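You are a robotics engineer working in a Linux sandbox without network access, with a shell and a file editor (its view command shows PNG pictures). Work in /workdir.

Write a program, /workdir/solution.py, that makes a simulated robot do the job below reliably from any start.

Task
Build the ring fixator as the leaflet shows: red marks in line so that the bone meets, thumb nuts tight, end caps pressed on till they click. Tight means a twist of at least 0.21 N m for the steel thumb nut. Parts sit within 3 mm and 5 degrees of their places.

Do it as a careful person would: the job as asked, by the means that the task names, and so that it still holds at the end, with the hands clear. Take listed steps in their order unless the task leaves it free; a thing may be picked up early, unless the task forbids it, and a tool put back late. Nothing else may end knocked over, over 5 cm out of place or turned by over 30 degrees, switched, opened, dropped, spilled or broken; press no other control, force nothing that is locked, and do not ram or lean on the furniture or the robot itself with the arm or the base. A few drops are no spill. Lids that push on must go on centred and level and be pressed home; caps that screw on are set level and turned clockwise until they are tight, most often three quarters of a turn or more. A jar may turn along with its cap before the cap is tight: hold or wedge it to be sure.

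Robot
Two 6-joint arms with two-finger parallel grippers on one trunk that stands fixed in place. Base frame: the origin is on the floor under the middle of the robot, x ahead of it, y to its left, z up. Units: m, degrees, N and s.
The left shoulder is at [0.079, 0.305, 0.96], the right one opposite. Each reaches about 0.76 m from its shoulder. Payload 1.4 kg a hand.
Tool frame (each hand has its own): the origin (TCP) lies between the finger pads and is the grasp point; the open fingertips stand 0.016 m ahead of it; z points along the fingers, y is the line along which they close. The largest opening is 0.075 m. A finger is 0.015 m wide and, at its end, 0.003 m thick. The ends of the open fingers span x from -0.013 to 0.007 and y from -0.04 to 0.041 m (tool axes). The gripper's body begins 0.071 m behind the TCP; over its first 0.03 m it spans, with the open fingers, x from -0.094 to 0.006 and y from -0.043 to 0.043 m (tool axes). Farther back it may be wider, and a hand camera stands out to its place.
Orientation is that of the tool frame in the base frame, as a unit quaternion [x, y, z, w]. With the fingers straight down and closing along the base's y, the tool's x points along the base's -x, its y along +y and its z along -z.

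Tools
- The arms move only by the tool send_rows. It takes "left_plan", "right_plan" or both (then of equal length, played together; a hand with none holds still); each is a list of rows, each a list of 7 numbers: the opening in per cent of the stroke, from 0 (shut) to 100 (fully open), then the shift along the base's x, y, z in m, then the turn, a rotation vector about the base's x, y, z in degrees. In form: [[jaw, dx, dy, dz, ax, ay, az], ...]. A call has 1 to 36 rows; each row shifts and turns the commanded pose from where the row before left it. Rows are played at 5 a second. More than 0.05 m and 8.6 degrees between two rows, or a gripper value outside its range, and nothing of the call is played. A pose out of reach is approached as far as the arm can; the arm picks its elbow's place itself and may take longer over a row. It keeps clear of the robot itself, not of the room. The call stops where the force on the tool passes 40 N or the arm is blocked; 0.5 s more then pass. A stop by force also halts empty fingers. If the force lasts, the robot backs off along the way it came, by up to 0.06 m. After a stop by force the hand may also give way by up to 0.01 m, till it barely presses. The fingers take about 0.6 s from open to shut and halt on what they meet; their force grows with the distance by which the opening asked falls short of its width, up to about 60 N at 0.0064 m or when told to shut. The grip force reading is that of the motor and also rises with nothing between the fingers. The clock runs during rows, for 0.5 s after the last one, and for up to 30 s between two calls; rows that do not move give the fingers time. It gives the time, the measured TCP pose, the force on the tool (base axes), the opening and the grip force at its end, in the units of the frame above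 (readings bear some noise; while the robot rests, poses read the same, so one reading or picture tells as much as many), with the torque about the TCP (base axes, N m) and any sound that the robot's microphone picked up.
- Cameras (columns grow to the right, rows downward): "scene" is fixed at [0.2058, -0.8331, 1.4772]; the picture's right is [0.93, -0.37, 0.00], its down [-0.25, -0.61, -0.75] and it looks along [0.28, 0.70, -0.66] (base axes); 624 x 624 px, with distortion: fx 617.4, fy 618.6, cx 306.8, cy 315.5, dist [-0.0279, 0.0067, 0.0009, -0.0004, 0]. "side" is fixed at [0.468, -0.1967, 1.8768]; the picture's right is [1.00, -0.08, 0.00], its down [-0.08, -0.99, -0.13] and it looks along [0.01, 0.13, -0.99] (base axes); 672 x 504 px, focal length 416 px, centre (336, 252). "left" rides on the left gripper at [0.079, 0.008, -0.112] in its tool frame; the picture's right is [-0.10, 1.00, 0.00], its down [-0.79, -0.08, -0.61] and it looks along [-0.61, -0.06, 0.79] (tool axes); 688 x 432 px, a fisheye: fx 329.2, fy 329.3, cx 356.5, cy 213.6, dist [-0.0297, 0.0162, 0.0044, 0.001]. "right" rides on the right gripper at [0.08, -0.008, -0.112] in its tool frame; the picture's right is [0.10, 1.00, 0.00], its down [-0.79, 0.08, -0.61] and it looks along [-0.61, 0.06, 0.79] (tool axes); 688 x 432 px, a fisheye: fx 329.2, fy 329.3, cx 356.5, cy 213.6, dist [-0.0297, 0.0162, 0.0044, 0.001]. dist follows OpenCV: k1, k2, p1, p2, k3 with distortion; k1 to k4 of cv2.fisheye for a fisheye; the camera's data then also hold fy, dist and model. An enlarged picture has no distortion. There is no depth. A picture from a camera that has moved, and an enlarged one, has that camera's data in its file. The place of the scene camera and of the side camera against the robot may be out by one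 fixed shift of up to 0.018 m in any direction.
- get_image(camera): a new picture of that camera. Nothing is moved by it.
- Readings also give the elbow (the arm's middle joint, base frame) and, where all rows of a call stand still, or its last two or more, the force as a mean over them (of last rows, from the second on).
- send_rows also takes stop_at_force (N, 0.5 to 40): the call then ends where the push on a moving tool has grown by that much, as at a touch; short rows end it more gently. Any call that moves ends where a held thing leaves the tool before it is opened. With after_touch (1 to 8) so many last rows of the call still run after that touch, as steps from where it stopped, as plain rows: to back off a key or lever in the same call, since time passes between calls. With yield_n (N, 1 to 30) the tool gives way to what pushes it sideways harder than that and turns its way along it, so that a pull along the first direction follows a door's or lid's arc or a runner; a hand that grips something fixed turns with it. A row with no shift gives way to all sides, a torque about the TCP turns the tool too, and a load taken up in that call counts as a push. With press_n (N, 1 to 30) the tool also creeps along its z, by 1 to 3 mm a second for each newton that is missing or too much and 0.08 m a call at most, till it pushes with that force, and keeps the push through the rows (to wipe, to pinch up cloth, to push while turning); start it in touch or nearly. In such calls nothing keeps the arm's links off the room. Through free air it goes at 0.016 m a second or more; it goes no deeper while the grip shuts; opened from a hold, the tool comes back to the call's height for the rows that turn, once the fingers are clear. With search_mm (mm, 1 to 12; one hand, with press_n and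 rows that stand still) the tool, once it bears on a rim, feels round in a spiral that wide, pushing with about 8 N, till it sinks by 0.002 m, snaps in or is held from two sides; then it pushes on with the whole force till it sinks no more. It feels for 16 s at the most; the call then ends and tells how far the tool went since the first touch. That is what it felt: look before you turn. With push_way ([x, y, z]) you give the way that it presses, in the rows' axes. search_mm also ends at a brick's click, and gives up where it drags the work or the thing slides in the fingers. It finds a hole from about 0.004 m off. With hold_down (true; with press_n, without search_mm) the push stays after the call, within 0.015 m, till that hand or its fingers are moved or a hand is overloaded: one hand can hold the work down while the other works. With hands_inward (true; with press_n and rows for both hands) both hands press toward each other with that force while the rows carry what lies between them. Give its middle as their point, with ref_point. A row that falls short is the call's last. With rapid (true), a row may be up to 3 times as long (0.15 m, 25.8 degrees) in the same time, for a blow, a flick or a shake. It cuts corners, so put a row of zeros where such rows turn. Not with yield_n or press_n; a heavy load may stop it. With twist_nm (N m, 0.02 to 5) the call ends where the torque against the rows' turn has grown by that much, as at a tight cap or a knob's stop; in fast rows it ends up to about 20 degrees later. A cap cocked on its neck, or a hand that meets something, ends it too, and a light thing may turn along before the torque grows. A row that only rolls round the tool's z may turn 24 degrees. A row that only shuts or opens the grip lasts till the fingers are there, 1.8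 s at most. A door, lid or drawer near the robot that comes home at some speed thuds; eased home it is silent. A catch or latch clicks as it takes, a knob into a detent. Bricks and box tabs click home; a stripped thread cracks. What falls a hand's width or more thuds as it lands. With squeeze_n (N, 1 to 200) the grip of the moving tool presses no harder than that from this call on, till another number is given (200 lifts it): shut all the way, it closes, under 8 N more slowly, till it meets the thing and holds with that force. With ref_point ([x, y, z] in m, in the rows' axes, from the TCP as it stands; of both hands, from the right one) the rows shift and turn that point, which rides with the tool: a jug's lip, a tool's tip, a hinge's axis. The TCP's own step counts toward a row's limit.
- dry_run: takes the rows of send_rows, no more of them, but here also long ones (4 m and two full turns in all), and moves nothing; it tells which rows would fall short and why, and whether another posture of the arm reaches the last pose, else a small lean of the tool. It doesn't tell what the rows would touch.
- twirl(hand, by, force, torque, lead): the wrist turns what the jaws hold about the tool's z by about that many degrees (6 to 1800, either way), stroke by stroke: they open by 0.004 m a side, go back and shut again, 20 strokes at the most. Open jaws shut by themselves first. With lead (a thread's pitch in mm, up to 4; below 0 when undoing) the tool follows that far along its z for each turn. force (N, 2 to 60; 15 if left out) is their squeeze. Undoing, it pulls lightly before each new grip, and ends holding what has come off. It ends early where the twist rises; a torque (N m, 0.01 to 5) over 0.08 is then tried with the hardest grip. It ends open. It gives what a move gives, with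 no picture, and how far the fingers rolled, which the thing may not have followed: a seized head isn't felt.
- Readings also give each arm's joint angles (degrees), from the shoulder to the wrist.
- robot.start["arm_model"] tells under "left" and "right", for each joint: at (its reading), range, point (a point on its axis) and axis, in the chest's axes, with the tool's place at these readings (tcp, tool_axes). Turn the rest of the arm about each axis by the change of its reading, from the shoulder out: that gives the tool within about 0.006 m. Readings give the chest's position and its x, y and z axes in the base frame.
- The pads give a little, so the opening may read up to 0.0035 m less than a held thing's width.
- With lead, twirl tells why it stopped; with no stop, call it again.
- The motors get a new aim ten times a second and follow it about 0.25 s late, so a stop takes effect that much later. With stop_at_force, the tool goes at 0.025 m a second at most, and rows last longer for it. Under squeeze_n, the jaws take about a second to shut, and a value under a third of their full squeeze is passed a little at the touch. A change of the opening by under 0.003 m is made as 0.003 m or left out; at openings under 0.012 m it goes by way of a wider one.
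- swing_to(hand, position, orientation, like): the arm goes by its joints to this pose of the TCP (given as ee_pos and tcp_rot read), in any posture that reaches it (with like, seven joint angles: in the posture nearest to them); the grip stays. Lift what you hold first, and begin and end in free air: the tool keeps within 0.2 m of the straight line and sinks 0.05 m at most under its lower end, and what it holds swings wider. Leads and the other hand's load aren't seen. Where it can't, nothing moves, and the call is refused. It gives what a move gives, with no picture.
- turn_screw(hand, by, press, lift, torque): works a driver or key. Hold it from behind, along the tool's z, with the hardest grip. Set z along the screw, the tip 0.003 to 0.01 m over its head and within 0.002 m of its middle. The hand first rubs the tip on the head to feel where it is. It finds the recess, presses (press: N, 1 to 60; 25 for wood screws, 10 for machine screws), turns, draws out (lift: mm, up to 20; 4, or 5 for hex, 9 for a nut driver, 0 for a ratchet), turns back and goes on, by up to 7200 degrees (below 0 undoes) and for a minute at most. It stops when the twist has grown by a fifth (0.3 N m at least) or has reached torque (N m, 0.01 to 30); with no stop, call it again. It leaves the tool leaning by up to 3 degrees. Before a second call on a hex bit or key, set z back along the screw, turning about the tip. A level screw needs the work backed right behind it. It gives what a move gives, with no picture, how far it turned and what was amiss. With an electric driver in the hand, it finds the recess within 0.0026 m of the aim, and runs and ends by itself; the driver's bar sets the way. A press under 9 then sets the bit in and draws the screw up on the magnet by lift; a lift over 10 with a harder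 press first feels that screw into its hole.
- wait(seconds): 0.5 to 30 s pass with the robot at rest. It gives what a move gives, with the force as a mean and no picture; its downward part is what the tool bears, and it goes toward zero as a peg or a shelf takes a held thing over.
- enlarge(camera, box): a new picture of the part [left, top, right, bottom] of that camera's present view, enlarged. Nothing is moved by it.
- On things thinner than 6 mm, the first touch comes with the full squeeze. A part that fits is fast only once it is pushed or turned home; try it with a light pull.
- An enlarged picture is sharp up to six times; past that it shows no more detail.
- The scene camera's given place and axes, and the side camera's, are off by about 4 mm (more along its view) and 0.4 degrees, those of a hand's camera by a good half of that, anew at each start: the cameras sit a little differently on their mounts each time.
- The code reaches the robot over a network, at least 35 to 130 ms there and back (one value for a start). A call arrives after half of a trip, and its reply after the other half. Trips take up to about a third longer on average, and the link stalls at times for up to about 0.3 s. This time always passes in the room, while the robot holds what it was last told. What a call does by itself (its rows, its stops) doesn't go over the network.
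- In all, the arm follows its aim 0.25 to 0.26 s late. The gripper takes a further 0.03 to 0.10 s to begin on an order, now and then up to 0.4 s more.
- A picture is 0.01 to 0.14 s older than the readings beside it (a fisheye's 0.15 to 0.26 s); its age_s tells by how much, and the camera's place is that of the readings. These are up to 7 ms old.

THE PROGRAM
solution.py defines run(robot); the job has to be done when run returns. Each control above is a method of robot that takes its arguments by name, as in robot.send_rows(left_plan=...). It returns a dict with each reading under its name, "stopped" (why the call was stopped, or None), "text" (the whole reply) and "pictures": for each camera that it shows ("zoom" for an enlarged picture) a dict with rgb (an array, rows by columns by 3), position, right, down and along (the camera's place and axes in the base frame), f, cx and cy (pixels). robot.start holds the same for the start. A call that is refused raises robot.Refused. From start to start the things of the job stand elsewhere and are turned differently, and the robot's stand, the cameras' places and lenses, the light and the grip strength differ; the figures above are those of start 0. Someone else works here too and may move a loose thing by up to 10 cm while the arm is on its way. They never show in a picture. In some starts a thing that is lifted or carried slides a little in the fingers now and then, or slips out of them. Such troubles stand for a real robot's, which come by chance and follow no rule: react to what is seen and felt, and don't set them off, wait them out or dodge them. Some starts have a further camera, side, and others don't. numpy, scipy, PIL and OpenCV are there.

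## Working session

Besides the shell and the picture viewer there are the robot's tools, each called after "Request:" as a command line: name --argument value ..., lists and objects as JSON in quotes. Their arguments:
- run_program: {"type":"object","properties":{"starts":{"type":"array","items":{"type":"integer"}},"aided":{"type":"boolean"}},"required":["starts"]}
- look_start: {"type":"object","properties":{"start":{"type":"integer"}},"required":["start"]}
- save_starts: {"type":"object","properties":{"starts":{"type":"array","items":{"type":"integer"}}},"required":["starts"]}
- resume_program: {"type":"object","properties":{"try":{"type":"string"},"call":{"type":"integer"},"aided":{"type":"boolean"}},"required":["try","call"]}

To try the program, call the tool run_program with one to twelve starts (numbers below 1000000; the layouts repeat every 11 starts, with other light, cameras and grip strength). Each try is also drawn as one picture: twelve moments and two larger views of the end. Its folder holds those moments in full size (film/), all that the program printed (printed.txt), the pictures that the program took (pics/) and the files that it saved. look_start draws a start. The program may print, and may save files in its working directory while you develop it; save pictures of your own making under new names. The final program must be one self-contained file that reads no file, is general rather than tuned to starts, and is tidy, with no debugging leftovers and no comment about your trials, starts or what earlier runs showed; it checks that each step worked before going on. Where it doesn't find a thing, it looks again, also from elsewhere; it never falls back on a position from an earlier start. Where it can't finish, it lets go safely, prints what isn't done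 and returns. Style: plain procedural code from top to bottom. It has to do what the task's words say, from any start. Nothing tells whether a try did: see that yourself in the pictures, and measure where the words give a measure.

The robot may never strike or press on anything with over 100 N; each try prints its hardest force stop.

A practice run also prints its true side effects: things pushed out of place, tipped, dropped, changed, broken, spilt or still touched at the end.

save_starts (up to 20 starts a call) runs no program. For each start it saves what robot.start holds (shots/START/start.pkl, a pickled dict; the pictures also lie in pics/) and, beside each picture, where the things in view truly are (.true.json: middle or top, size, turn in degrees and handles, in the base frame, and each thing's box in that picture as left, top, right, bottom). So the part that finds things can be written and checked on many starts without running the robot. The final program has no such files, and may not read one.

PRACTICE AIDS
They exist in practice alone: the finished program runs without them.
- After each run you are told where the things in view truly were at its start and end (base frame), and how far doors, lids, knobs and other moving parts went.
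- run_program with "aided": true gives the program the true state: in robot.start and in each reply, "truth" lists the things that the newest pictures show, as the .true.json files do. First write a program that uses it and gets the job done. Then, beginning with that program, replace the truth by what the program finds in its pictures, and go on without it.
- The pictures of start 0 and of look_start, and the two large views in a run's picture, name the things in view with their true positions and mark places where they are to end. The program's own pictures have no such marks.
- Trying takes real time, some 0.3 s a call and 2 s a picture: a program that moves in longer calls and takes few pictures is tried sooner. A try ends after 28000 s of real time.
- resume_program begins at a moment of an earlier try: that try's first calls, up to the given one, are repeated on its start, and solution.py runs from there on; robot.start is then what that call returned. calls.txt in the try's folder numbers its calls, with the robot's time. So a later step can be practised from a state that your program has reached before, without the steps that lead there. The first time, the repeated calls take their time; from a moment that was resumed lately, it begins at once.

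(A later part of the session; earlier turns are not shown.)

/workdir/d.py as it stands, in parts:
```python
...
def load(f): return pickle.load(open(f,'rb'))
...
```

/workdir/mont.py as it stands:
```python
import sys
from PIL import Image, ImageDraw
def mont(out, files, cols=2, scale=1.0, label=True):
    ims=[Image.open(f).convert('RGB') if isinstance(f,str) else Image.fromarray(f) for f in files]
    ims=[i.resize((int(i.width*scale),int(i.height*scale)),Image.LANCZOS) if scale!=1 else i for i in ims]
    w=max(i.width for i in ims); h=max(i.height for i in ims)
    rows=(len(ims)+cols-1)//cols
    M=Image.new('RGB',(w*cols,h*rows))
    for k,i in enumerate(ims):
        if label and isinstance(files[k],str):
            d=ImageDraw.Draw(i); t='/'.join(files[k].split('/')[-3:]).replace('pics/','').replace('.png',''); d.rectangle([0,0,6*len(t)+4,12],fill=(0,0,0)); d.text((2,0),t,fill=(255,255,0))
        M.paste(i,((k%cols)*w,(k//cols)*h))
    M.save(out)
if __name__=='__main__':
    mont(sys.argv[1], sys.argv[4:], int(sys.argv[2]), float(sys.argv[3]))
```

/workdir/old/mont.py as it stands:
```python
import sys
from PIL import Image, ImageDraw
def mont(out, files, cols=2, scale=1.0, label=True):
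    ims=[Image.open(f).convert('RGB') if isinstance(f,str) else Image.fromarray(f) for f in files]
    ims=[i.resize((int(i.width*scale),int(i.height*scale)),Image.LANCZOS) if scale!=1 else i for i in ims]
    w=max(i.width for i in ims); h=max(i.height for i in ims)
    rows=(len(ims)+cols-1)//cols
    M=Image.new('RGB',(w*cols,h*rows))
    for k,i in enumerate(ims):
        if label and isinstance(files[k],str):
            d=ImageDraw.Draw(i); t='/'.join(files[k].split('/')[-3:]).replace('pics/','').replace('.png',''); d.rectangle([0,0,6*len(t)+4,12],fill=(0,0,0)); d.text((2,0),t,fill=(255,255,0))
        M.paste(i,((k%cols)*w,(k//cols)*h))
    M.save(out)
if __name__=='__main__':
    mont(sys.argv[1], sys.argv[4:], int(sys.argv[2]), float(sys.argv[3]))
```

```bash
cd /workdir && cat src/66_survey* src/70_handle*
```

```text
# ---------------------------------------------------------------- finding the parts

def outline_of(T, r, z0, z1):
    return apply(T, np.vstack([polar(r, np.arange(8) * np.pi / 4, z) for z in (z0, z1)]))


def free_turn(kind, spread):
    return spread if 'ring' in kind or kind == 'thumb nut' else 1e-4


def colour_share(pic, kind, T):
    """How much of what should be a part's top and side has its colour."""
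    part = PARTS[kind]
    if 'ring' in kind:
        X = polar(0.066, np.arange(36) * np.pi / 18, RING_T)
    else:
        toward = np.arctan2(*apply(inv(T), pic['pose'][:3, 3])[1::-1])
        X = polar((part['r'] + part['bore']) / 2, toward + np.linspace(-1.5, 1.5, 12), part['height'] - 0.003 * (kind == 'end cap'))
        if part['colour'] != 'pale':
            X = np.vstack([X, polar(part['r'], toward, np.linspace(0.003, part['height'] - 0.003, 12))])
    uv = project(pic, apply(T, X))
    shown = inside(pic, uv) & (sample(pic['covered'], uv) == 0)
    return (colour_names(sample(pic['soft'], uv))[part['colour']] & shown).sum() / max(shown.sum(), 6)


def in_full_view(pic, edges, T):
    return len(image_edges(pic, inv(pic['pose']) @ T, edges)[0]) / len(edges(apply(inv(T), pic['pose'][:3, 3]))[0])


def standing_guesses(job, pic, kind, centre, half):
    """Places at which a small part of this kind may be standing."""
    part, cell = PARTS[kind], 0.0008
    top = part['height'] - 0.003 * (kind == 'end cap')
    X, view, seen = top_view(pic, np.r_[centre[:2], job['table'] + TRAY_T + top], half, cell)
    field = edge_field(view, 0.012) * cv2.erode(np.uint8(seen), np.ones((5, 5)))[..., None]
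    radii = (part['r'], part['bore']) if part['bore'] else (part['r'],)
    scores = round_scores(field, colour_names(view)[part['colour']] & seen, cell, radii, (part['bore'] + 0.001, part['r'] - 0.001))
    peaks = (scores == cv2.dilate(scores, np.ones((15, 15)))) & (scores > 0.15)
    return [upright(p - UP * top) for p in X[peaks][np.argsort(-scores[peaks])[:8]]]


def match(pic, kind, T, pixels, spread):
    """Lays a part's model on the picture near T: its pose there, and the share of its edges that are met."""
    edges = part_edges(kind)
    starts = [T @ upright([0, 0, 0], k * TOOTH / 4) for k in range(4 if kind == 'thumb nut' else 1)]
    scales = 1 + np.linspace(-1, 1, 7) * min(0.06, 2 * spread / np.linalg.norm(T[:3, 3] - pic['pose'][:3, 3]))
    T, _ = max((slide(pic, T, edges, int(min(pixels, 110)), scales) for T in starts), key=lambda found: found[1])
    return fit([pic], T, edges, [spread] * 3 + [0.01, 0.01, free_turn(kind, 0.05)], (8, 5, 5, 3, 2, 2))


def spot(job, pic, centre, half):
    """The loose parts that stand within half of centre in this picture."""
    found, eye = [], pic['pose'][:3, 3]
    for kind, part in PARTS.items():
        if 'ring' in kind:
            top = np.r_[centre[:2], job['table'] + STAND_TOP + RING_T]
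            guesses = [shifted(T, -UP * RING_T) for T in ring_guesses(pic, part['colour'], top, half + 0.07, (1,))]
        else:
            guesses = standing_guesses(job, pic, kind, centre, half)
        for guess in guesses:
            T, share = match(pic, kind, guess, 12, 0.002)
            share *= min(1, in_full_view(pic, part_edges(kind), T) / (0.7 if 'ring' in kind else 0.95))
            if share > 0.7 and colour_share(pic, kind, T) > 0.6:
                p = T[:3, 3] if 'ring' in kind else eye + (T[:3, 3] - eye) * (guess[2, 3] - eye[2]) / (T[2, 3] - eye[2])
                found.append(dict(kind=kind, pose=upright(p, yaw_of(T)), share=share, placed=False, rod=None, fast='rest' not in part))
    return found


def apart(A, B):
    return np.hypot(*(A[:2, 3] - B[:2, 3]))


def loose(job, kind):
    return [thing for thing in job['things'] if thing['kind'] == kind and not thing['placed']]


def forget(job, things):
    job['things'] = [thing for thing in job['things'] if not any(thing is other for other in things)]


def remember(job, thing):
    """Adds a loose part to those known, unless a likelier one has its place."""
    r = PARTS[thing['kind']]['r']
    rivals = [t for t in job['things'] if not t['placed'] and apart(t['pose'], thing['pose']) < r + PARTS[t['kind']]['r']]
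    if apart(job['base'], thing['pose']) > 0.07 + r and all(t['share'] < thing['share'] for t in rivals):
        forget(job, rivals)
        job['things'].append(thing)
        job['used'].append(thing['pose'])
        if 'ring' in thing['kind']:
            job['stands'] = [T for T in job['stands'] if apart(T, thing['pose']) > 0.12] + [thing['pose']]


def all_known(job):
    return all(sum(thing['kind'] == kind for thing in job['things']) >= (1 if 'ring' in kind else 3) for kind in PARTS)


def survey(job, near):
    """Looks over the table, the nearest places first and then from other sides, until all parts are accounted for."""
    for aside, steep, places in SURVEY_ROUNDS:
        tiles = [np.array([x, job['base'][1, 3] + side * y, job['table'] + 0.02]) for x, y in places for side in (1, -1)]
        while tiles and not all_known(job):
            near = tiles.pop(int(np.argmin([np.hypot(*(tile - near)[:2]) for tile in tiles])))
            for arm in sorted(job['arms'].values(), key=lambda arm: arm['side'] * (job['base'][1, 3] - near[1])):
                if look_at(job, arm, near, bearing(arm, near) + aside * DEG * arm['side'], steep, 0.34):
                    for thing in spot(job, photo(job, arm, outline_of(upright(near), 0.13, -0.02, 0.02), 0), near, 0.16):
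                        remember(job, thing)
                    break


# ---------------------------------------------------------------- picking up

def blocks_of(kind, T):
    """A part as convex blocks, a little larger than it is."""
    part = PARTS[kind]
    if 'ring' not in kind:
        return [outline_of(T, part['r'] + 0.002, -0.001, part['height'])]
    cuts = [[polar(r, a, z) for r in (0.0485, 0.072) for z in (-0.0005, RING_T + 0.0005)] for a in np.arange(25) * np.pi / 12]
    return [apply(T, a + b) for a, b in zip(cuts, cuts[1:])] + [outline_of(T, part['width'] / 2 + 0.002, -part['hang'], part['height'])]


def picture_of(job, arm, kind, T, margin):
    part = PARTS[kind]
    return photo(job, arm, outline_of(T, part['r'] + margin, -margin, part['height'] + margin))


def locate(job, arm, thing, margin):
    """Measures a standing part's place anew, if it is within margin of where it was last seen."""
    pic = picture_of(job, arm, thing['kind'], thing['pose'], margin)
    T, share = match(pic, thing['kind'], thing['pose'], pic['f'] * margin / np.linalg.norm(thing['pose'][:3, 3] - pic['pose'][:3, 3]), 0.005)
    if share < 0.6 or colour_share(pic, thing['kind'], T) < 0.5:
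        raise Mishap('the %s is not where it was' % thing['kind'])
    thing.update(pose=upright(T[:3, 3], yaw_of(T)), share=1.0)


def check_hold(job, arm):
    """Measures how the part sits in the fingers."""
    kind, held = arm['load']['kind'], arm['held']
    edges = part_edges(kind)
    pic = picture_of(job, arm, kind, tool(arm) @ held, 0.007)
    pic['covered'][:] = 0
    cover(pic, [apply(pic['tool'], b) for b in gripper_blocks(arm['opening'] - 0.003)[:-1]])
    best = None, 0.55
    for pitch in (0, -4, 4, -9, 9):
        T = pic['tool'] @ upright(GRIP_POINT) @ twist([0, 0, 0, 0, pitch * DEG, 0]) @ upright(-GRIP_POINT) @ held
        T, _ = slide(pic, T, edges, int(pic['f'] * 0.05), (0.98, 0.99, 1, 1.01, 1.02))
        T, share = fit([pic], T, edges, [0.002] * 3 + [0.03, 0.03, free_turn(kind, 0.05)], (8, 8, 5, 3, 2, 2))
        best = max(best, (T, share - 0.004 * abs(pitch)), key=lambda found: found[1])
        if share > 0.88:
            break
    if best[0] is None:
        raise Mishap('the %s does not show in the fingers' % kind)
    arm['held'] = inv(pic['tool']) @ best[0]


def grasp(job, arm, thing, heading, tilt, gape=GAPE):
    """Takes hold of a standing part."""
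    part, known = PARTS[thing['kind']], thing['pose']

    def grip():
        return grip_pose(apply(thing['pose'], UP * part['grip']), heading, tilt)

    arm['jaw'] = part['width'] + gape + 0.006
    travel(job, arm, shifted(grip(), UP * 0.04))
    locate(job, arm, thing, 0.015)
    if apart(known, thing['pose']) > 0.009:
        raise Mishap('the %s has been shifted' % thing['kind'])
    arm['jaw'] = part['width'] + gape
    settle(job, arm, grip(), 0.001, 0.001)
    locate(job, arm, thing, 0.005)
    if np.linalg.norm(apply(tool(arm), GRIP_POINT) - apply(grip(), GRIP_POINT)) > 0.0018:
        settle(job, arm, grip(), 0.001, 0.001)
    held = inv(tool(arm)) @ thing['pose']
    held[1, 3] -= apply(held, UP * part['grip'])[1]
    set_jaw(job, arm, 0, 1, squeeze_n=200)
    if abs(arm['opening'] + 0.0017 - part['width']) > 0.005:
        raise Mishap('the fingers did not close on the %s' % thing['kind'])
    arm.update(held=held, load=thing)


def pick_up(job, way):
    arm, thing = way['arm'], way['thing']
    grasp(job, arm, thing, way['pick'], way['tilt'])
    glide(job, arm, shifted(tool(arm), UP * (0.025 + PARTS[thing['kind']]['hang'])), 0.012, rest=0)


def yaw_for(arm, heading):
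    """How the held part, upright, has to be turned for the hand to have that heading."""
    across = inv(arm['held'])[:2, 1]
    return heading - np.arctan2(-across[0], across[1])


def let_go(job, arm, width):
    """Eases the hand's push, opens and goes up."""
    T = tool(arm)
    glide(job, arm, T, rest=0)
    arm.update(held=None, load=None)
    set_jaw(job, arm, width, 4)
    glide(job, arm, shifted(T, UP * max(0.01, job['table'] + ROD_TOP + 0.025 - T[2, 3])), 0.015, rest=0)


# ---------------------------------------------------------------- putting on the rods

def rods_edges(job):
    """The model of what still shows of the rods."""
    tops = [max([BASE_RING_Z] + [PARTS[t['kind']]['seat'] + (RING_T if t['rod'] is None else PARTS[t['kind']]['height'])
                                for t in job['things'] if t['placed'] and t['rod'] in (None, rod)]) for rod in range(3)]
    return combined([lambda eye, p=p, top=top: rod_edges(eye, p, top) for p, top in zip(RODS, tops) if top < ROD_TOP - 0.005], bone_of(job))


def bone_of(job):
    """Radius and top of the bone as far as it is built."""
    rings = [PARTS[t['kind']] for t in job['things'] if t['placed'] and t['rod'] is None]
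    return max([(0.012, BASE_RING_Z + 0.012)] + [(part['width'] / 2, part['seat'] + part['height']) for part in rings])


def frame_edges(job):
    """The model of the fixator's top storey: the last ring, what sits on it, and the rods."""
    placed = [t for t in job['things'] if t['placed']]
    floor = max([BASE_RING_Z - RING_T] + [PARTS[t['kind']]['seat'] for t in placed if t['rod'] is None])
    models = [raised(ring_edges, UP * floor), rods_edges(job)]
    for t in placed:
        if PARTS[t['kind']]['seat'] > floor and t['kind'] != 'thumb nut':
            models.append(raised(part_edges(t['kind']), RODS[t['rod']] + UP * PARTS[t['kind']]['seat']))
    return combined(models, bone_of(job))


def sight_frame(job, pic):
    """The fixator's pose as this picture has it, or None."""
    frame, spread = frame_edges(job), [0.003] * 3 + [0.002] * 3
    starts = job['base'], slide(pic, job['base'], frame, 30, (0.99, 1, 1.01))[0]
    T, share = max((fit([pic], T, frame, spread, (8, 5, 3, 2)) for T in starts), key=lambda found: found[1])
    T, _ = fit([pic], T, rods_edges(job), [0.0005] * 3 + [0.002] * 3, (3, 2, 2))
    return T if share > 0.5 else None


def line_up(job, way, rod):
    """Brings the held part just over the tip of its rod; gives the part's pose for when it is level with that tip."""
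    arm, kind = way['arm'], way['thing']['kind']
    place = UP * ROD_TOP + (0 if rod is None else RODS[rod])
    yaw = 0 if rod is None else yaw_for(arm, way['place']) - yaw_of(job['base'])
    mouth = job['base'] @ upright(place, yaw)
    above = shifted(mouth, UP * 0.014) @ inv(arm['held'])
    if apart(tool(arm), above) > 0.02:
        travel(job, arm, above)
    else:
        glide(job, arm, above, rest=2)
    check_hold(job, arm)
    for _ in range(3):
        settle(job, arm, shifted(mouth, UP * 0.004) @ inv(arm['held']), 0.0008, 0.002, 3)
        pic = photo(job, arm, apply(job['base'], np.vstack([RODS + UP * z for z in (0.13, ROD_TOP)])), 20)
        cover(pic, blocks_of(kind, pic['tool'] @ arm['held']))
        seen = sight_frame(job, pic)
        mouth = mouth if seen is None else seen @ upright(place, yaw)
        off = inv(mouth) @ tool(arm) @ arm['held']
        if np.hypot(*off[:2, 3]) + (rod is None) * 0.06 * abs(yaw_of(off)) < 0.0009:
            break
    return mouth


def depth_on(arm, mouth):
    """Where the held part is, seen from the rod's tip."""
    return (tool(arm) @ arm['held'])[:3, 3] - mouth[:3, 3]


def push_down(arm, mouth, d, force):
    return command(arm, shifted(mouth, d) @ inv(arm['held']), -UP * force)


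def find_hole(job, arm, mouth):
    """Presses the part lightly on the tip, and circles if need be, until it sinks."""
    play(job, arm, [push_down(arm, mouth, UP * z, f) for z, f in ((0.002, 0), (0, 0), (-0.001, 0.6), (-0.001, 1.2), (-0.001, 1.8), (-0.001, 1.8))])
    for radius in (0.0012, 0.002, 0.0028, 0.0036):
        if depth_on(arm, mouth)[2] < -0.004:
            break
        play(job, arm, [push_down(arm, mouth, polar(radius, a, -0.001), 2.5) for a in np.arange(1, 13) * np.pi / 6])
    return depth_on(arm, mouth)[2] < -0.004


def slide_down(job, arm, mouth, depth):
    """Guides the part down its rod, step by step as it follows, and harder where it sticks."""
    line, stalls = depth_on(arm, mouth) * [1, 1, 0], 0
    while stalls < 3:
        z = depth_on(arm, mouth)[2]
        if z < 0.001 - depth:
            break
        step = min(0.016, depth + z)
        play(job, arm, [push_down(arm, mouth, line + UP * (z - k * step), 0.6 + stalls) for k in (0.25, 0.5, 0.75, 1)])
        stalls = stalls + 1 if z - depth_on(arm, mouth)[2] < 0.25 * step else 0


def put_on(job, way, rod):
    """Threads the held part on its rod, takes it down as far as the hand can go, and lets go."""
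    arm, kind = way['arm'], way['thing']['kind']
    part = PARTS[kind]
    for _ in range(4):
        mouth = line_up(job, way, rod)
        if find_hole(job, arm, mouth):
            slide_down(job, arm, mouth, ROD_TOP - part['seat'] - way['drop'] - part.get('rest', 0))
            if kind == 'end cap':
                way['thing']['fast'] = press_cap(job, arm, mouth)
            let_go(job, arm, part['width'] + EASE)
            return
    raise Mishap('the %s does not go on' % kind)


def height_on_rod(job, arm, kind, rod):
    """How far over its seat a part of this kind is on the rod, as the hand's camera shows it just now, or None."""
    part, edges = PARTS[kind], part_edges(kind)
    pic = photo(job, arm, outline_of(job['base'], 0.07, max(part['seat'] - 0.045, 0.02), ROD_TOP + 0.006), 10)
    seen = sight_frame(job, pic)
    seat = (job['base'] if seen is None else seen) @ inv(job['base']) @ seat_of(job, kind, rod)
    if rod is not None:
        pic = picture_of(job, arm, kind, seat, 0.012) if part['height'] < 0.02 else pic
    turns_of = [upright([0, 0, 0], k * TOOTH / 4) for k in range(4 if kind == 'thumb nut' else 1)]
    starts = [shifted(seat, UP * z) @ turn for z in np.arange(0, ROD_TOP - part['seat'], 0.001) for turn in turns_of]
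    start = max(starts, key=lambda T: agreement(pic, T, edges))
    T, share = fit([pic], start, edges, [0.0004, 0.0004, 0.002, 0.005, 0.005, free_turn(kind, 0.03)], (5, 3, 2, 2))
    return T[2, 3] - seat[2, 3] if share > 0.55 and colour_share(pic, kind, T) > 0.5 else None


def inspect(job, arm, kind, rod, heading):
    """Looks, from several sides if need be, how far over its seat the part is on the rod; None if it is not there."""
    target, heights = apply(seat_of(job, kind, rod), UP * PARTS[kind]['height'] / 2), []
    for aside, steep in ((0, 32), (35, 40), (-35, 40), (70, 30), (-70, 30)):
        if look_at(job, arm, target, heading + aside * DEG, steep, 0.24):
            z = height_on_rod(job, arm, kind, rod)
            heights += [] if z is None else [z]
            if heights and (heights[-1] < PARTS[kind].get('rest', 0) + 0.002 or len(heights) > 1):
                break
    return min(heights, default=None)


# ---------------------------------------------------------------- end caps and thumb nuts

def press_cap(job, arm, mouth):
    """Presses the held cap down, harder and harder, until it clicks."""
    force, arm['heard'] = 2, ''
    while force < 32 and not any(sound in arm['heard'] for sound in ('snap', 'click')):
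        z = depth_on(arm, mouth)[2]
        play(job, arm, [push_down(arm, mouth, UP * z, force + more) for more in (1.5, 3, 3)])
        force += 3
    z = depth_on(arm, mouth)[2]
    play(job, arm, [push_down(arm, mouth, UP * z, f) for f in np.linspace(force, 0, 8)])
    return any(sound in arm['heard'] for sound in ('snap', 'click'))


def widest_swing(job, nut, rod):
    """The arm, its tilt and the first and last heading for the longest stroke round this nut."""
    p, points, best = apply(seat_of(job, 'thumb nut', rod), UP * NUT_GRIP), obstacles(job, nut), (0,)
    for arm, tilt in itertools.product(job['arms'].values(), TILTS):
        free = (lowest_grip(job, p, tilt, PARTS['thumb nut']['width'] + GAPE, points) <= p[2]) & (reach(arm, p, tilt, 0.045) > 9 * DEG)
        ends = np.flatnonzero(np.diff(np.r_[0, free & (np.abs(HEADINGS) < 125 * DEG), 0])).reshape(-1, 2)
        for i, j in ends:
            worth = HEADINGS[j - 1] - HEADINGS[i] - 0.5 * abs(tilt - 35 * DEG)
            if worth > best[0]:
                best = worth, arm, tilt, HEADINGS[j - 1] - 2 * DEG, HEADINGS[i] + 2 * DEG
    if best[0] < 20 * DEG:
        raise Unfinished('there is no room to turn the thumb nut')
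    return best[1:]


def swing(job, arm, p, tilt, first, last, push=0.0, rest=0):
    """Turns the hand about the upright line through p, from one heading to the other."""
    headings = np.linspace(first, last, int(abs(last - first) / (8 * DEG)) + 2)[1:].tolist() + [last] * rest
    play(job, arm, [command(arm, grip_pose(p, heading, tilt), -UP * push) for heading in headings])


def tighten(job, nut, rod):
    """Screws the nut down stroke by stroke, and goes on in small steps once it bears, until the twist is high enough."""
    part = PARTS['thumb nut']
    arm, tilt, first, last = widest_swing(job, nut, rod)
    arm['jaw'] = part['width'] + GAPE
    travel(job, arm, grip_pose(apply(nut['pose'], UP * (NUT_GRIP + 0.035)), first, tilt))
    peaks = [0]
    for _ in range(int(9 * 2 * np.pi / (first - last)) + 3):
        if len(peaks) % 3 == 1:
            settle(job, arm, grip_pose(apply(nut['pose'], UP * NUT_GRIP), first, tilt), 0.001, 0.001, 2)
            locate(job, arm, nut, 0.006)
        p, heading, twists = apply(nut['pose'], UP * NUT_GRIP), first, []
        swing(job, arm, p, tilt, first, first)
        set_jaw(job, arm, 0, 1, squeeze_n=50)
        if abs(arm['opening'] + 0.0015 - part['width']) > 0.004:
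            raise Mishap('the fingers did not close on the thumb nut')
        while heading > last + DEG and (len(twists) < 3 or np.mean(twists[-3:]) < AIM_NM):
            bears = max(twists + peaks[-1:]) > SEATED_NM
            step = 4 * DEG if bears else (first - last) / np.ceil((first - last) / (45 * DEG))
            swing(job, arm, p, tilt, heading, max(heading - step, last), 1.5, 3 * bears)
            heading = max(heading - step, last)
            twists.append(arm['torque'][2])
        peaks.append(np.convolve([0, 0] + twists, np.ones(3) / 3).max())
        if peaks[-1] >= AIM_NM or min(peaks[-2:]) >= TIGHT_NM:
            nut['fast'] = True
            let_go(job, arm, part['width'] + GAPE)
            return
        set_jaw(job, arm, part['width'] + GAPE, 3)
        swing(job, arm, p, tilt, heading, first, rest=1)
    raise Mishap('the thumb nut does not get tight')
```

```bash
cd /workdir && cat src/80_main* dbg.py d.py show.py build.py tr.py; ls runs | tail -20
```

```text
# ---------------------------------------------------------------- setting parts aside

def free_spots(job):
    """Places on the bare table in front of the robot, well clear of the fixator, the trays and the stands."""
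    spots = [upright([x, y, job['table']]) for x in np.arange(0.3, 0.55, 0.04) for y in np.arange(-0.44, 0.45, 0.04)]
    taken = [(job['base'], 0.15)] + [(T, 0.12) for T in job['stands']] + [(T, 0.065) for T in job['used']]
    return [spot for spot in spots if all(apart(spot, T) > r for T, r in taken)]


def set_down(job, arm, T):
    """Stands the held part at T."""
    thing = arm['load']
    travel(job, arm, shifted(T, UP * (0.02 + PARTS[thing['kind']]['hang'])) @ inv(arm['held']))
    settle(job, arm, shifted(T, UP * 0.003) @ inv(arm['held']), 0.001, 0.002, 2)
    play(job, arm, [push_down(arm, T, UP * z, f) for z, f in ((0.001, 0), (0, 0.5), (-0.001, 1), (-0.001, 1), (-0.001, 1))])
    thing['pose'] = upright((tool(arm) @ arm['held'])[:3, 3], yaw_of(T))
    job['used'].append(thing['pose'])
    let_go(job, arm, PARTS[thing['kind']]['width'] + GAPE)


def put_aside(job, arm):
    """Takes a ring back to its stand, and any other part to a free spot."""
    thing = arm['load']
    if 'ring' in thing['kind']:
        return set_down(job, arm, thing['pose'])
    tilt, points = np.arccos(-arm['held'][2, 2]), obstacles(job, thing)
    spots = sorted(free_spots(job), key=lambda T: apart(T, upright(arm['root'] * [1, 0.5, 1] + [0.32, 0, 0])))
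    for T in spots:
        costs = picking_costs(job, arm, dict(thing, pose=T), tilt, points)
        if costs.min() < 10:
            return set_down(job, arm, T @ upright([0, 0, 0], yaw_for(arm, HEADINGS[costs.argmin()])))
    set_down(job, arm, thing['pose'])


def relay(job, things, rod):
    """Moves one of these parts to a spot from which a hand can take it to its place; False if there is none."""
    best = np.inf,
    for T in sorted(free_spots(job), key=lambda T: apart(T, upright([0.38, 0, 0])))[:10]:
        onward = choose(job, [dict(things[0], pose=T)], rod)
        for thing in things if onward is not None else []:
            points = obstacles(job, thing)
            for arm, tilt in itertools.product(job['arms'].values(), TILTS[2:7]):
                picks, places = (picking_costs(job, arm, t, tilt, points) for t in (thing, dict(thing, pose=T)))
                cost = onward['cost'] + picks.min() + places.min() + 0.15 * abs(tilt / DEG - 35)
                if cost < best[0]:
                    best = cost, dict(arm=arm, thing=thing, tilt=tilt, pick=HEADINGS[picks.argmin()]), T, HEADINGS[places.argmin()]
    if best[0] > EASY:
        return False
    _, way, T, heading = best
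    pick_up(job, way)
    set_down(job, way['arm'], T @ upright([0, 0, 0], yaw_for(way['arm'], heading)))
    return True


def empty_hands(job):
    """Leaves a held part on its rod if it is there, else puts it aside; opens hands that are shut."""
    for arm, _ in itertools.product(job['arms'].values(), range(3)):
        try:
            if arm['load'] is not None:
                T = tool(arm) @ arm['held']
                if apart(T, job['base']) > 0.07 or T[2, 3] > job['table'] + ROD_TOP - 0.004:
                    put_aside(job, arm)
            if arm['jaw'] == 0:
                let_go(job, arm, arm['opening'] + GAPE)
        except Mishap as mishap:
            print('While freeing the hands, %s.' % mishap)


# ---------------------------------------------------------------- the job

def look_again(job, near):
    """Forgets the loose parts round that place and looks for them anew."""
    forget(job, [thing for thing in job['things'] if not thing['placed'] and apart(thing['pose'], near) < 0.2])
    survey(job, near[:3, 3])


def find_way(job, kind, rod):
    if not loose(job, kind):
        survey(job, job['base'][:3, 3])
    if not loose(job, kind):
        raise Unfinished('no %s is to be found' % kind)
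    way = choose(job, loose(job, kind), rod)
    if rod is not None and (way is None or way['cost'] > EASY) and relay(job, loose(job, kind), rod):
        way = choose(job, loose(job, kind), rod)
    if way is None:
        raise Unfinished('no %s can be brought to its place' % kind)
    return way


def bring(job, kind, rod):
    """Gets a part of this kind on the rod; gives the way it came and how far over its seat it is."""
    for _ in range(8):
        way, carried = None, False
        try:
            way = find_way(job, kind, rod)
            pick_up(job, way)
            carried = True
            put_on(job, way, rod)
        except Mishap as mishap:
            print('Trying again: %s.' % mishap)
            empty_hands(job)
        z = inspect(job, way['arm'], kind, rod, way['place']) if carried else None
        if z is not None:
            return way, z
        look_again(job, way['thing']['pose'] if way else (loose(job, kind) + [dict(pose=job['base'])])[0]['pose'])
    raise Unfinished('no %s could be put on' % kind)


def press_home(job, thing, rod):
    """Takes hold of a part that is on its rod but not home, and pushes it down."""
    part, points, best = PARTS[thing['kind']], obstacles(job, thing), (np.inf,)
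    for arm, tilt in itertools.product(job['arms'].values(), TILTS):
        costs, drops = placing_costs(job, arm, thing['kind'], rod, tilt, points)
        costs = costs + 0.15 * abs(tilt / DEG - 35) + 1000 * drops
        if costs.min() < best[0]:
            best = costs.min(), arm, tilt, HEADINGS[costs.argmin()], drops[costs.argmin()]
    if best[0] == np.inf:
        raise Unfinished('the %s is stuck out of reach' % thing['kind'])
    _, arm, tilt, heading, drop = best
    grasp(job, arm, thing, heading, tilt, EASE + 0.002)
    mouth = upright(np.r_[thing['pose'][:2, 3], job['table'] + ROD_TOP], yaw_of(thing['pose']))
    slide_down(job, arm, mouth, ROD_TOP - part['seat'] - drop - part.get('rest', 0))
    if thing['kind'] == 'end cap':
        thing['fast'] = press_cap(job, arm, mouth)
    let_go(job, arm, part['width'] + EASE)


def install(job, kind, rod):
    """Brings a part to its seat, makes it fast if it is a nut or cap, and sees that it is so."""
    way, z = bring(job, kind, rod)
    thing = way['thing']
    for _ in range(5):
        if z is None:
            break
        if z < 0.002 and thing['fast']:
            thing.update(placed=True, rod=rod, pose=seat_of(job, kind, rod))
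            return
        thing['pose'] = shifted(seat_of(job, kind, rod), UP * z)
        try:
            if kind == 'thumb nut' and z < PARTS[kind]['rest'] + 0.003:
                tighten(job, thing, rod)
            else:
                press_home(job, thing, rod)
        except Mishap as mishap:
            print('Trying again: %s.' % mishap)
            empty_hands(job)
        z = inspect(job, way['arm'], kind, rod, way['place'])
    raise Unfinished('the %s does not go home' % kind)


def build(job, steps):
    for arm in job['arms'].values():
        calibrate(job, arm)
    survey(job, tool(job['arms']['right'])[:3, 3])
    while steps:
        install(job, *steps[0])
        steps.pop(0)


def run(robot):
    job = new_job(robot)
    steps = [(kind, rod) for kind in PARTS for rod in ([None] if 'ring' in kind else range(3))]
    try:
        build(job, steps)
        print('The fixator is built.')
    except (Unfinished, Mishap, robot.Refused) as trouble:
        print('Stopped: %s. Not done: %s.' % (trouble, ', '.join(kind for kind, _ in steps)))
        empty_hands(job)
    for arm in job['arms'].values():
        try:
            park(job, arm)
        except Mishap as mishap:
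            print('While clearing the hands, %s.' % mishap)
import pickle, time, copy, traceback, sys, os
from PIL import Image
np.set_printoptions(precision=4, suppress=True, linewidth=200)
DBG = dict(n=0, log=[], clock=0, fits=[], job=None, depth=0, save='all')
class Spy:
    def __init__(s, robot): s._r = robot; s.start = robot.start; s.Refused = robot.Refused
    def __getattr__(s, name):
        f = getattr(s._r, name)
        def call(**kw):
            r = f(**kw); DBG['n'] += 1; DBG['clock'] = r.get('clock', DBG['clock'])
            DBG['log'].append((DBG['n'], name, kw, {k: v for k, v in r.items() if k not in ('pictures',)}))
            if 'truth' in r: DBG['truth'] = r['truth']
            if r.get('stopped'): say('STOPPED: %s' % r['stopped'])
            for l in r.get('text', '').split('\n'):
                if l.split(':')[0] not in r and l.strip() and 'joints allow' not in l and name not in ('get_image', 'enlarge'): say('TEXT ' + l[:200])
            for k in r:
                if 'sound' in k or 'heard' in k or 'reach' in k: say('%s: %s' % (k.upper(), r[k]))
            return r
        return call
TRACE = open('trace.txt', 'w')
def say(*a): print('[%d %.0fs]' % (DBG['n'], DBG['clock']), *a, file=TRACE, flush=True)
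def slim(job):
    j = {k: v for k, v in job.items() if k != 'robot'}; j = copy.deepcopy(j)
    for a in j['arms'].values(): a['lens'] = dict(a['lens'], rgb=np.zeros((432, 688, 0), np.uint8))
    return j
def keep(pic, tag, job=None, **extra):
    ok, jpg = cv2.imencode('.png', pic['rgb'], [cv2.IMWRITE_PNG_COMPRESSION, 3])
    pickle.dump((dict({k: v for k, v in pic.items() if k not in ('soft', 'field', 'rgb', 'covered')}, png=jpg, cov=cv2.imencode('.png', pic['covered'])[1]), slim(job) if job else None, extra), open('p_%s.pkl' % tag, 'wb'))
def checkpoint(job, tag):
    pickle.dump((DBG['n'], slim(job)), open('ck_%s.pkl' % tag, 'wb')); say('checkpoint', tag)
def save_log(): pickle.dump(DBG['log'], open('log.pkl', 'wb'))
def restore(robot, f):
    n, job = pickle.load(open(f, 'rb')); job['robot'] = Spy(robot); DBG['n'] = n; DBG['job'] = job
    for a in job['arms'].values(): a['lens'] = dict(a['lens'], rgb=np.zeros((432, 688, 3), np.uint8))
    return job
def mm(v): return (np.asarray(v) * 1000).round(1)
def pp(T): x = untwist(T); return '%s mm %s deg' % (mm(x[:3]), (x[3:] / DEG).round(1))
def st(arm): return 'F %s Tq %s op %.1f' % (arm['force'], arm['torque'], arm['opening'] * 1000)
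def hook(name, before=None, after=None):
    f = globals()[name]
    def g(*a, **k):
        state = before(*a, **k) if before else None
        try: r = f(*a, **k)
        except (Mishap, Unfinished) as e:
            if not getattr(e, 'told', 0): say('!! %s in %s: %s' % (type(e).__name__, name, e)); e.told = 1
            if after and name in ('locate', 'check_hold'): after(None, state, *a, **k)
            raise
        if after: after(r, state, *a, **k)
        return r
    globals()[name] = g
def fresh(*a, **k): DBG['fits'] = []
def shot(tag, fits=None, **extra):
    fits = DBG['fits'] if fits is None else fits
    if not fits: return 0
    pic, T, edges, share = max(fits, key=lambda f: f[3])
    X, uv, n = image_edges(pic, inv(pic['pose']) @ T, edges)
    keep(pic, '%04d_%s' % (DBG['n'], tag), DBG['job'], T=T, uv=uv, share=share, **extra)
    return round(float(share), 2)
hook('fit', after=lambda r, s, pics, T, edges, *a, **k: DBG['fits'].append((pics[0], r[0], edges, r[1])))
hook('new_job', after=lambda r, s, robot: DBG.update(job=r))
hook('learn_errors', after=lambda r, s, job, arm, sightings, known: arm.update(sightings=sightings))
def cal_after(r, s, job, arm):
    rows = np.array([untwist(inv(true_pose(dict(arm, slack=sl), read)) @ job['base'] @ inv(C) @ inv(mount(arm))) for read, sl, C in arm['sightings']])
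    x = arm['errors']; DBG['fits'] = []
    say('calibrated', arm['hand'], len(rows), 'rms', (rows.std(0) * ([1000] * 3 + [57.3] * 3)).round(2), 'off', (x[:6] / DEG).round(1), 'base', job['base'][:3, 3], round(yaw_of(job['base']) / DEG, 2))
hook('calibrate', after=cal_after)
hook('spot', after=lambda r, s, job, pic, c, half: (fresh(), keep(pic, '%04d_spot' % DBG['n'], job, centre=c), say('spot', c, [(t['kind'], round(float(t['share']), 2)) for t in r])))
hook('survey', after=lambda r, s, job, near: say('surveyed', all_known(job), [(t['kind'], t['pose'][:3, 3].round(3).tolist()) for t in job['things'] if not t['placed']]))
hook('locate', lambda job, arm, thing, m: (fresh(), thing['pose'])[1],
     lambda r, s, job, arm, thing, m: say(' locate', shot('locate', kind=thing['kind']), mm(thing['pose'][:3, 3] - s[:3, 3]), 'colour %.2f' % (colour_share(DBG['fits'][-1][0], thing['kind'], DBG['fits'][-1][1]) if DBG['fits'] else -1)))
hook('check_hold', lambda job, arm: (fresh(), arm['held'])[1], lambda r, s, job, arm: say(' hold', shot('hold'), pp(inv(s) @ arm['held']), 'op', mm(arm['opening'])))
def frame_after(r, s, job, pic):
    say(' frame', shot('frame', DBG['fits'][:2]), None if r is None else mm(apply(r, UP * ROD_TOP) - apply(job['base'], UP * ROD_TOP))); fresh()
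hook('sight_frame', fresh, frame_after)
hook('height_on_rod', None, lambda r, s, job, arm, kind, rod: say(' height', shot('height', DBG['fits'][-1:]), None if r is None else mm(r), 'colour %.2f' % colour_share(DBG['fits'][-1][0], kind, DBG['fits'][-1][1])))
hook('pick_up', lambda job, w: say('pick', w['thing']['kind'], w['arm']['hand'], w['thing']['pose'][:3, 3], 'tilt/pick/place/drop/cost', np.round([w['tilt'] / DEG, w['pick'] / DEG, w.get('place', 0) / DEG, w.get('drop', 0) * 1000, w.get('cost', 0)])),
     lambda r, s, job, w: say(' picked', st(w['arm'])))
hook('settle', after=lambda r, s, job, arm, T, *a: r or say(' unsettled', mm(T[:3, 3] - tool(arm)[:3, 3]), (arm['trim'] / DEG).round(2)))
hook('line_up', after=lambda r, s, job, way, rod: say(' lined up', pp(inv(r) @ tool(way['arm']) @ way['arm']['held'])))
hook('find_hole', lambda *a: DBG['n'], lambda r, s, job, arm, mouth: say(' hole', r, 'circles', DBG['n'] - s - 1, mm(depth_on(arm, mouth))))
hook('slide_down', after=lambda r, s, job, arm, mouth, depth: say(' slid', mm(depth_on(arm, mouth)), 'of', mm(depth), st(arm)))
hook('press_cap', lambda *a: DBG['n'], lambda r, s, job, arm, mouth: say(' cap', r, 'force', 2 + 3 * (DBG['n'] - s - 1), mm(depth_on(arm, mouth)), st(arm)))
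hook('widest_swing', after=lambda r, s, *a: say(' swing', r[0]['hand'], np.round(np.array(r[1:]) / DEG)))
def swing_after(r, s, job, arm, p, tilt, first, last, push=0, rest=0):
    if push: DBG.setdefault('tw', []).append(float(arm['torque'][2]))
    elif DBG.get('tw'): say('  twists', DBG.pop('tw'))
hook('swing', after=swing_after)
hook('tighten', after=lambda r, s, *a: say('  last twists', DBG.pop('tw', None)))
for name in ('relay', 'press_home', 'set_down', 'look_again', 'empty_hands'): hook(name, lambda *a, name=name: say('>>', name))
hook('play'); hook('grasp'); hook('put_on'); hook('bring'); hook('find_way')
hook('install', lambda job, kind, rod: (checkpoint(job, '%s%s' % (kind.replace(' ', '_'), '' if rod is None else rod)), save_log()))
main = run
def run(robot):
    pickle.dump(robot.start, open('start.pkl', 'wb'))
    try: main(Spy(robot))
    except Exception: traceback.print_exc(file=TRACE); traceback.print_exc()
    print('calls', DBG['n'], 'clock', DBG['clock']); TRACE.flush()
    save_log()
def go_on(robot, ck):
    job = restore(robot, ck)
    steps = [(kind, rod) for kind in PARTS for rod in ([None] if 'ring' in kind else range(3))][sum(t['placed'] for t in job['things']):]
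    return job, steps
import build,pickle,json,glob,time,os
exec(compile(build.source(),'all.py','exec')); open('/workdir/all.py','w').write(build.source())
from mont import mont
from PIL import Image
np.set_printoptions(precision=4, suppress=True, linewidth=200)
def load(f): return pickle.load(open(f,'rb'))
class Fake: pass
KIND={'short spacer':'short spacer','long spacer':'long spacer','blue fixator ring':'blue ring','gold fixator ring':'gold ring','steel collar':'collar','steel thumb nut':'thumb nut','end cap':'end cap'}
def truth_things(tr):
    out=[]; base=None
    for t in tr:
        c=np.array(t['centre'])
        if t['name']=='fixator base': base=upright([c[0],c[1],t['foot_top_z'][0]],(t['yaw']+90)*DEG); continue
        if t['name'] not in KIND: continue
        k=KIND[t['name']]; z=t['foot_top_z'][0]+PARTS[k]['hang']
        out.append(dict(kind=k,pose=upright([c[0],c[1],z],(t['yaw']+90)*DEG),placed=False,rod=None))
    for k in ('thumb nut','end cap'):
        L=[t for t in out if t['kind']==k]; C=[t for t in out if t['kind']=='collar']
        if len(L)==2 and len(C)==3: out.append(dict(kind=k,pose=shifted(L[1]['pose'],C[2]['pose'][:3,3]-C[1]['pose'][:3,3]),placed=False,rod=None))
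    return base,out
def truth_job(s):
    r=Fake(); r.start=load('shots/%d/start.pkl'%s); job=new_job(r); best=[]
    for f in glob.glob('shots/%d/pics/*.true.json'%s):
        t=json.load(open(f))['things']
        if len(t)>len(best): best=t
    job['base'],job['things']=truth_things(best); job['table']=0.74
    job['stands']=[t['pose'].copy() for t in job['things'] if 'ring' in t['kind']]
    return job
def lp(f):
    pic,job,extra=load(f)
    if 'png' in pic: pic['rgb']=cv2.imdecode(pic['png'],-1); pic['covered']=cv2.imdecode(pic['cov'],-1)
    pic['soft']=cv2.GaussianBlur(np.sqrt(pic['rgb'].astype(np.float32)/255+0.02),(0,0),0.8)
    return pic,job,extra
def draw(pic,T,edges,im=None,col=(255,0,255),k=1):
    im=cv2.resize(pic['rgb'],None,fx=k,fy=k,interpolation=cv2.INTER_CUBIC) if im is None else im
    X,uv,n=image_edges(pic,inv(pic['pose'])@T,edges)
    for u,v in uv: cv2.circle(im,(int(round(((u+.5)*k-.5)*16)),int(round(((v+.5)*k-.5)*16))),14,col,-1,cv2.LINE_AA,4)
    return im
def outline(pic,im=None):
    im=pic['rgb'].copy() if im is None else im
    cv2.drawContours(im,cv2.findContours(pic['covered'],cv2.RETR_LIST,cv2.CHAIN_APPROX_NONE)[0],-1,(0,255,255),1); return im
def grid(ims,cols,f='tmp/m.png',scale=1):
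    h=max(i.shape[0] for i in ims); w=max(i.shape[1] for i in ims); rows=-(-len(ims)//cols)
    o=np.zeros((rows*h,cols*w,3),np.uint8)
    for k,i in enumerate(ims): o[k//cols*h:k//cols*h+i.shape[0],k%cols*w:k%cols*w+i.shape[1]]=i
    if scale!=1: o=cv2.resize(o,None,fx=scale,fy=scale,interpolation=cv2.INTER_AREA)
    Image.fromarray(o).save(f)
def unsoft(v): return np.uint8(np.clip(v**2-0.02,0,1)*255)
class Replay:
    """Plays a try's replies back, whatever is asked."""
    Refused=KeyError
    def __init__(s,run):
        s.run=run; s.log=load(run+'/log.pkl'); s.i=0
        s.files=sorted(f for f in glob.glob(run+'/pics/*.png') if not os.path.basename(f).startswith('000')); s.k=0
        s.start=load(run+'/start.pkl') if os.path.exists(run+'/start.pkl') else None
    def pic(s,f):
        p={k:(np.array(v) if isinstance(v,list) else v) for k,v in json.load(open(f[:-4]+'.json')).items()}
        p['rgb']=np.array(Image.open(f).convert('RGB')); return p
    def __getattr__(s,name):
        def call(**kw):
            n,nm,k,r=s.log[s.i]; s.i+=1
            assert nm==name,(n,nm,name)
            r=dict(r)
            if name in('get_image','enlarge'):
                f=s.files[s.k]; s.k+=1; r['pictures']={os.path.basename(f)[4:-4]:s.pic(f)}
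            return r
        return call
from d import *
import sys
ims=[]
for f in sys.argv[3:]:
    pic,job,ex=lp(f); im=pic['rgb'].copy()
    for u,v in ex.get('uv',[]): cv2.circle(im,(int(round(u*16)),int(round(v*16))),14,(255,0,255),-1,cv2.LINE_AA,4)
    cv2.putText(im,f[5:-4]+' %.2f'%ex.get('share',0),(4,16),0,0.6,(255,255,0),2,cv2.LINE_AA); ims.append(im)
grid(ims,int(sys.argv[1]),scale=float(sys.argv[2]))
import glob,sys
def source(extra=(), skip=()):
    fs=[f for f in sorted(glob.glob('/workdir/src/[0-9]*.py')) if not any(s in f for s in skip)]
    return ''.join(open(f).read() for f in fs)+''.join('\n\n'+open('/workdir/'+e).read() for e in extra)
if __name__=='__main__':
    open('/workdir/solution.py','w').write(source(sys.argv[1:]))
import pickle,sys
run=sys.argv[1]; name=sys.argv[2]; a,b=int(sys.argv[3]),int(sys.argv[4]); last=set()
for n,nm,kw,r in pickle.load(open(run+'/log.pkl','rb')):
    if a<=n<=b:
        for t in r.get('truth',[]):
            k=(t['name'],tuple(t['centre']),t['tilt'],t['yaw'])
            if name in t['name'] and k not in last: last.add(k); print(n,nm,k,t['foot_top_z'],t['size'])
024_start22
024_start23
024_start24
024_start25
024_start26
024_start27
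024_start28
024_start29
024_start30
024_start31
024_start32
025_start22
025_start23
025_start24
025_start26
025_start28
025_start32
026_start33
026_start34
026_start40
```

```bash
cd /workdir && ls runs/026_start33 | head -30; grep -n "checkpoint" runs/026_start33/trace.txt; sed -n '/checkpoint thumb_nut0/,/checkpoint thumb_nut1/p' runs/026_start33/trace.txt | cut -c1-170; ls -la --time-style=full-iso runs/026_start33/ck_*
```

```text
calls.txt
ck_blue_ring.pkl
ck_collar0.pkl
ck_collar1.pkl
ck_collar2.pkl
ck_end_cap0.pkl
ck_end_cap1.pkl
ck_end_cap2.pkl
ck_gold_ring.pkl
ck_long_spacer0.pkl
ck_long_spacer1.pkl
ck_long_spacer2.pkl
ck_short_spacer0.pkl
ck_short_spacer1.pkl
ck_short_spacer2.pkl
ck_thumb_nut0.pkl
ck_thumb_nut1.pkl
ck_thumb_nut2.pkl
film
film.png
log.pkl
p_0050_spot.pkl
p_0052_spot.pkl
p_0054_spot.pkl
p_0056_spot.pkl
p_0059_spot.pkl
p_0061_spot.pkl
p_0063_spot.pkl
p_0065_spot.pkl
p_0067_locate.pkl
12:[65 107s] checkpoint short_spacer0
26:[104 171s] checkpoint short_spacer1
38:[132 217s] checkpoint short_spacer2
53:[170 278s] checkpoint blue_ring
65:[199 332s] checkpoint long_spacer0
77:[233 392s] checkpoint long_spacer1
89:[261 438s] checkpoint long_spacer2
104:[303 509s] checkpoint gold_ring
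119:[335 567s] checkpoint collar0
154:[391 659s] checkpoint collar1
166:[413 695s] checkpoint collar2
180:[437 730s] checkpoint thumb_nut0
242:[691 1130s] checkpoint thumb_nut1
288:[893 1486s] checkpoint thumb_nut2
329:[1069 1794s] checkpoint end_cap0
343:[1093 1832s] checkpoint end_cap1
359:[1122 1879s] checkpoint end_cap2
[437 730s] checkpoint thumb_nut0
[437 730s] pick thumb nut right [ 0.4814 -0.4855  0.7484] tilt/pick/place/drop/cost [ 35. -96.  21.   0.  -2.]
[439 737s]  locate 0.96 [-1.1  0.5  2.4] colour 1.00
[442 742s]  locate 0.99 [ 0.1  0.5 -0.4] colour 1.00
[444 745s]  picked F [-1.9  0.1 -0.2] Tq [0.01 0.01 0.02] op 26.6
[446 750s]  hold 0.94 [ 0.2 -0.8  0.6] mm [-1.   0.1 -0.2] deg op 26.6
[449 757s]  unsettled [0.4 0.2 2.5] [ 0.16 -0.61  0.01 -0.13  0.23  0.28]
[450 757s]  frame 0.62 [-0.2 -0.3  0.1]
[450 757s]  lined up [0.2 0.2 1.5] mm [ 0.3 -0.1  0. ] deg
[451 759s]  hole True circles 0 [-1.9 -0.1 -6.5]
[452 760s]  slid [ -1.4   0.2 -23.1] of 23.0 F [ 0.7 -0.4  1.7] Tq [ 0.06  0.09 -0.01] op 26.6
[457 766s]  frame 0.68 [-0.4  0.1 -0.1]
[458 766s]  height 0.88 6.0 colour 1.00
[458 766s]  swing right [ 40.  46. -22.]
[462 773s]  locate 0.92 [-0.3  0.1 -0.6] colour 0.83
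[468 783s]   twists [0.04, 0.05]
[474 793s]   twists [0.06, 0.04]
[480 803s]   twists [0.07, 0.05]
[482 805s]  locate 0.91 [-0.2 -0.4 -0.6] colour 0.83
[488 815s]   twists [0.05, 0.04]
[494 825s]   twists [0.05, 0.03]
[500 834s]   twists [0.02, 0.05]
[502 838s]  unsettled [0.8 0.8 2.4] [ 0.08  0.11 -0.28  0.53 -0.11  0.27]
[503 838s]  locate 0.93 [ 0.1  0.1 -0.6] colour 0.83
[509 849s]   twists [0.02, 0.05]
[515 858s]   twists [0.03, -0.03]
[521 868s]   twists [0.03, 0.05]
[524 872s]  locate 0.9 [-0.1  0.2 -0.5] colour 0.83
[530 882s]   twists [0.04, 0.02]
[536 891s]   twists [0.04, 0.06]
[542 901s]   twists [0.01, 0.01]
[544 903s]  locate 0.9 [-0.3 -0.2 -0.5] colour 0.83
[550 913s]   twists [0.04, 0.03]
[556 923s]   twists [0.01, 0.03]
[562 932s]   twists [0.02, 0.02]
[564 934s]  locate 0.92 [ 0.2  0.1 -0.6] colour 0.83
[570 944s]   twists [0.03, 0.06]
[576 954s]   twists [0.06, 0.04]
[582 963s]   twists [0.07, 0.03]
[585 967s]  locate 0.85 [-0.1 -0.3 -0.4] colour 0.83
[591 977s]   twists [0.04, 0.07]
[597 987s]   twists [-0.04, 0.03]
[603 996s]   twists [0.07, 0.08]
[605 998s]  locate 0.94 [ 0.7 -0.4 -0.8] colour 0.83
[611 1008s]   twists [0.06, 0.05]
[617 1017s]   twists [-0.01, 0.05]
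[623 1027s]   twists [0.06, 0.05]
[625 1029s]  locate 0.93 [-0.4  0.7 -0.4] colour 0.83
[631 1039s]   twists [0.07, 0.01]
[637 1049s]   twists [0.07, 0.04]
[643 1058s]   twists [0.03, 0.01]
[645 1062s]  unsettled [ 0.4 -0.6  1.9] [ 0.06 -0.25  0.71 -0.15  0.3  -0.11]
[646 1062s]  locate 0.94 [-0.6  0.  -1. ] colour 0.83
[652 1072s]   twists [0.03, -0.01]
[658 1082s]   twists [0.05, 0.05]
[664 1092s]   twists [0.02, 0.06]
[666 1094s]  locate 0.89 [ 0.5 -0.4 -0. ] colour 0.83
[672 1104s]   twists [0.06, 0.04]
[678 1114s]   twists [0.04, 0.27]
[688 1127s]   last twists [0.22, 0.21, 0.28, 0.32, 0.34]
[690 1130s]  frame 0.69 [ 0.  -0.6 -0.3]
[691 1130s]  height 0.91 0.3 colour 1.00
[691 1130s] checkpoint thumb_nut1
-rw-r--r-- 1 agent agent 16053 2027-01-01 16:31:44.276025549 +0000 runs/026_start33/ck_blue_ring.pkl
-rw-r--r-- 1 agent agent 16782 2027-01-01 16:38:35.536820106 +0000 runs/026_start33/ck_collar0.pkl
-rw-r--r-- 1 agent agent 19173 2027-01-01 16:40:13.287322692 +0000 runs/026_start33/ck_collar1.pkl
-rw-r--r-- 1 agent agent 19319 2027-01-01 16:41:01.768402699 +0000 runs/026_start33/ck_collar2.pkl
-rw-r--r-- 1 agent agent 19903 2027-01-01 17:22:24.682119226 +0000 runs/026_start33/ck_end_cap0.pkl
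-rw-r--r-- 1 agent agent 20049 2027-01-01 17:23:38.311704140 +0000 runs/026_start33/ck_end_cap1.pkl
-rw-r--r-- 1 agent agent 20195 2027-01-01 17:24:57.194168431 +0000 runs/026_start33/ck_end_cap2.pkl
-rw-r--r-- 1 agent agent 16637 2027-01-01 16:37:25.393611625 +0000 runs/026_start33/ck_gold_ring.pkl
-rw-r--r-- 1 agent agent 16198 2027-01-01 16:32:47.110722162 +0000 runs/026_start33/ck_long_spacer0.pkl
-rw-r--r-- 1 agent agent 16344 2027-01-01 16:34:13.440832490 +0000 runs/026_start33/ck_long_spacer1.pkl
-rw-r--r-- 1 agent agent 16491 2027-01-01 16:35:25.478161825 +0000 runs/026_start33/ck_long_spacer2.pkl
-rw-r--r-- 1 agent agent 15615 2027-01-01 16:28:18.091807375 +0000 runs/026_start33/ck_short_spacer0.pkl
-rw-r--r-- 1 agent agent 15761 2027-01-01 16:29:29.565746217 +0000 runs/026_start33/ck_short_spacer1.pkl
-rw-r--r-- 1 agent agent 15907 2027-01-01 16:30:29.181953878 +0000 runs/026_start33/ck_short_spacer2.pkl
-rw-r--r-- 1 agent agent 19465 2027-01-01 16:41:52.079439104 +0000 runs/026_start33/ck_thumb_nut0.pkl
-rw-r--r-- 1 agent agent 19611 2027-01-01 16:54:51.123910669 +0000 runs/026_start33/ck_thumb_nut1.pkl
-rw-r--r-- 1 agent agent 19757 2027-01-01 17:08:59.791944724 +0000 runs/026_start33/ck_thumb_nut2.pkl
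```

```bash
cd /workdir && cat > t40.py <<'E'
from d import *
for run in ('026_start33','026_start34','026_start40'):
    L=load('runs/%s/log.pkl'%run)
    for i,(n,nm,kw,r) in enumerate(L):
        if r.get('stopped'):
            for n2,nm2,kw2,r2 in L[i-2:i+1]:
                h='left' if 'left_plan' in kw2 else 'right'
                print(run,n2,nm2,r2['clock'],r2.get(h+'_ee_pos'),r2.get(h+'_opening'),len(kw2.get(h+'_plan',[])))
            print(r['text'][:300]); print(np.array(kw[h+'_plan'])[:9].round(3))
E
python3 t40.py; python3 tr.py runs/026_start40 "short spacer" 60 100
```

```text
60 send_rows ('short spacer', (0.478, 0.386, 0.768), 0, -98.0) [0.748, 0.788] [0.016, 0.016, 0.04]
60 send_rows ('short spacer', (0.533, 0.378, 0.768), 0, -98.0) [0.748, 0.788] [0.016, 0.016, 0.04]
60 send_rows ('short spacer', (0.587, 0.371, 0.768), 0, -98.0) [0.748, 0.788] [0.016, 0.016, 0.04]
73 send_rows ('short spacer', (0.478, 0.385, 0.768), 0, -98.0) [0.748, 0.788] [0.016, 0.016, 0.04]
73 send_rows ('short spacer', (0.529, 0.377, 0.785), 1, -98.0) [0.765, 0.805] [0.016, 0.016, 0.04]
74 send_rows ('short spacer', (0.508, 0.37, 0.755), 90, -65.0) [0.745, 0.766] [0.016, 0.016, 0.04]Traceback (most recent call last):
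  File "/workdir/t40.py", line 1, in <module>
    from d import *
  File "/workdir/d.py", line 2, in <module>
    exec(compile(build.source(),'all.py','exec')); open('/workdir/all.py','w').write(build.source())
                                                                                     ^^^^^^^^^^^^
AttributeError: 'function' object has no attribute 'source'
```

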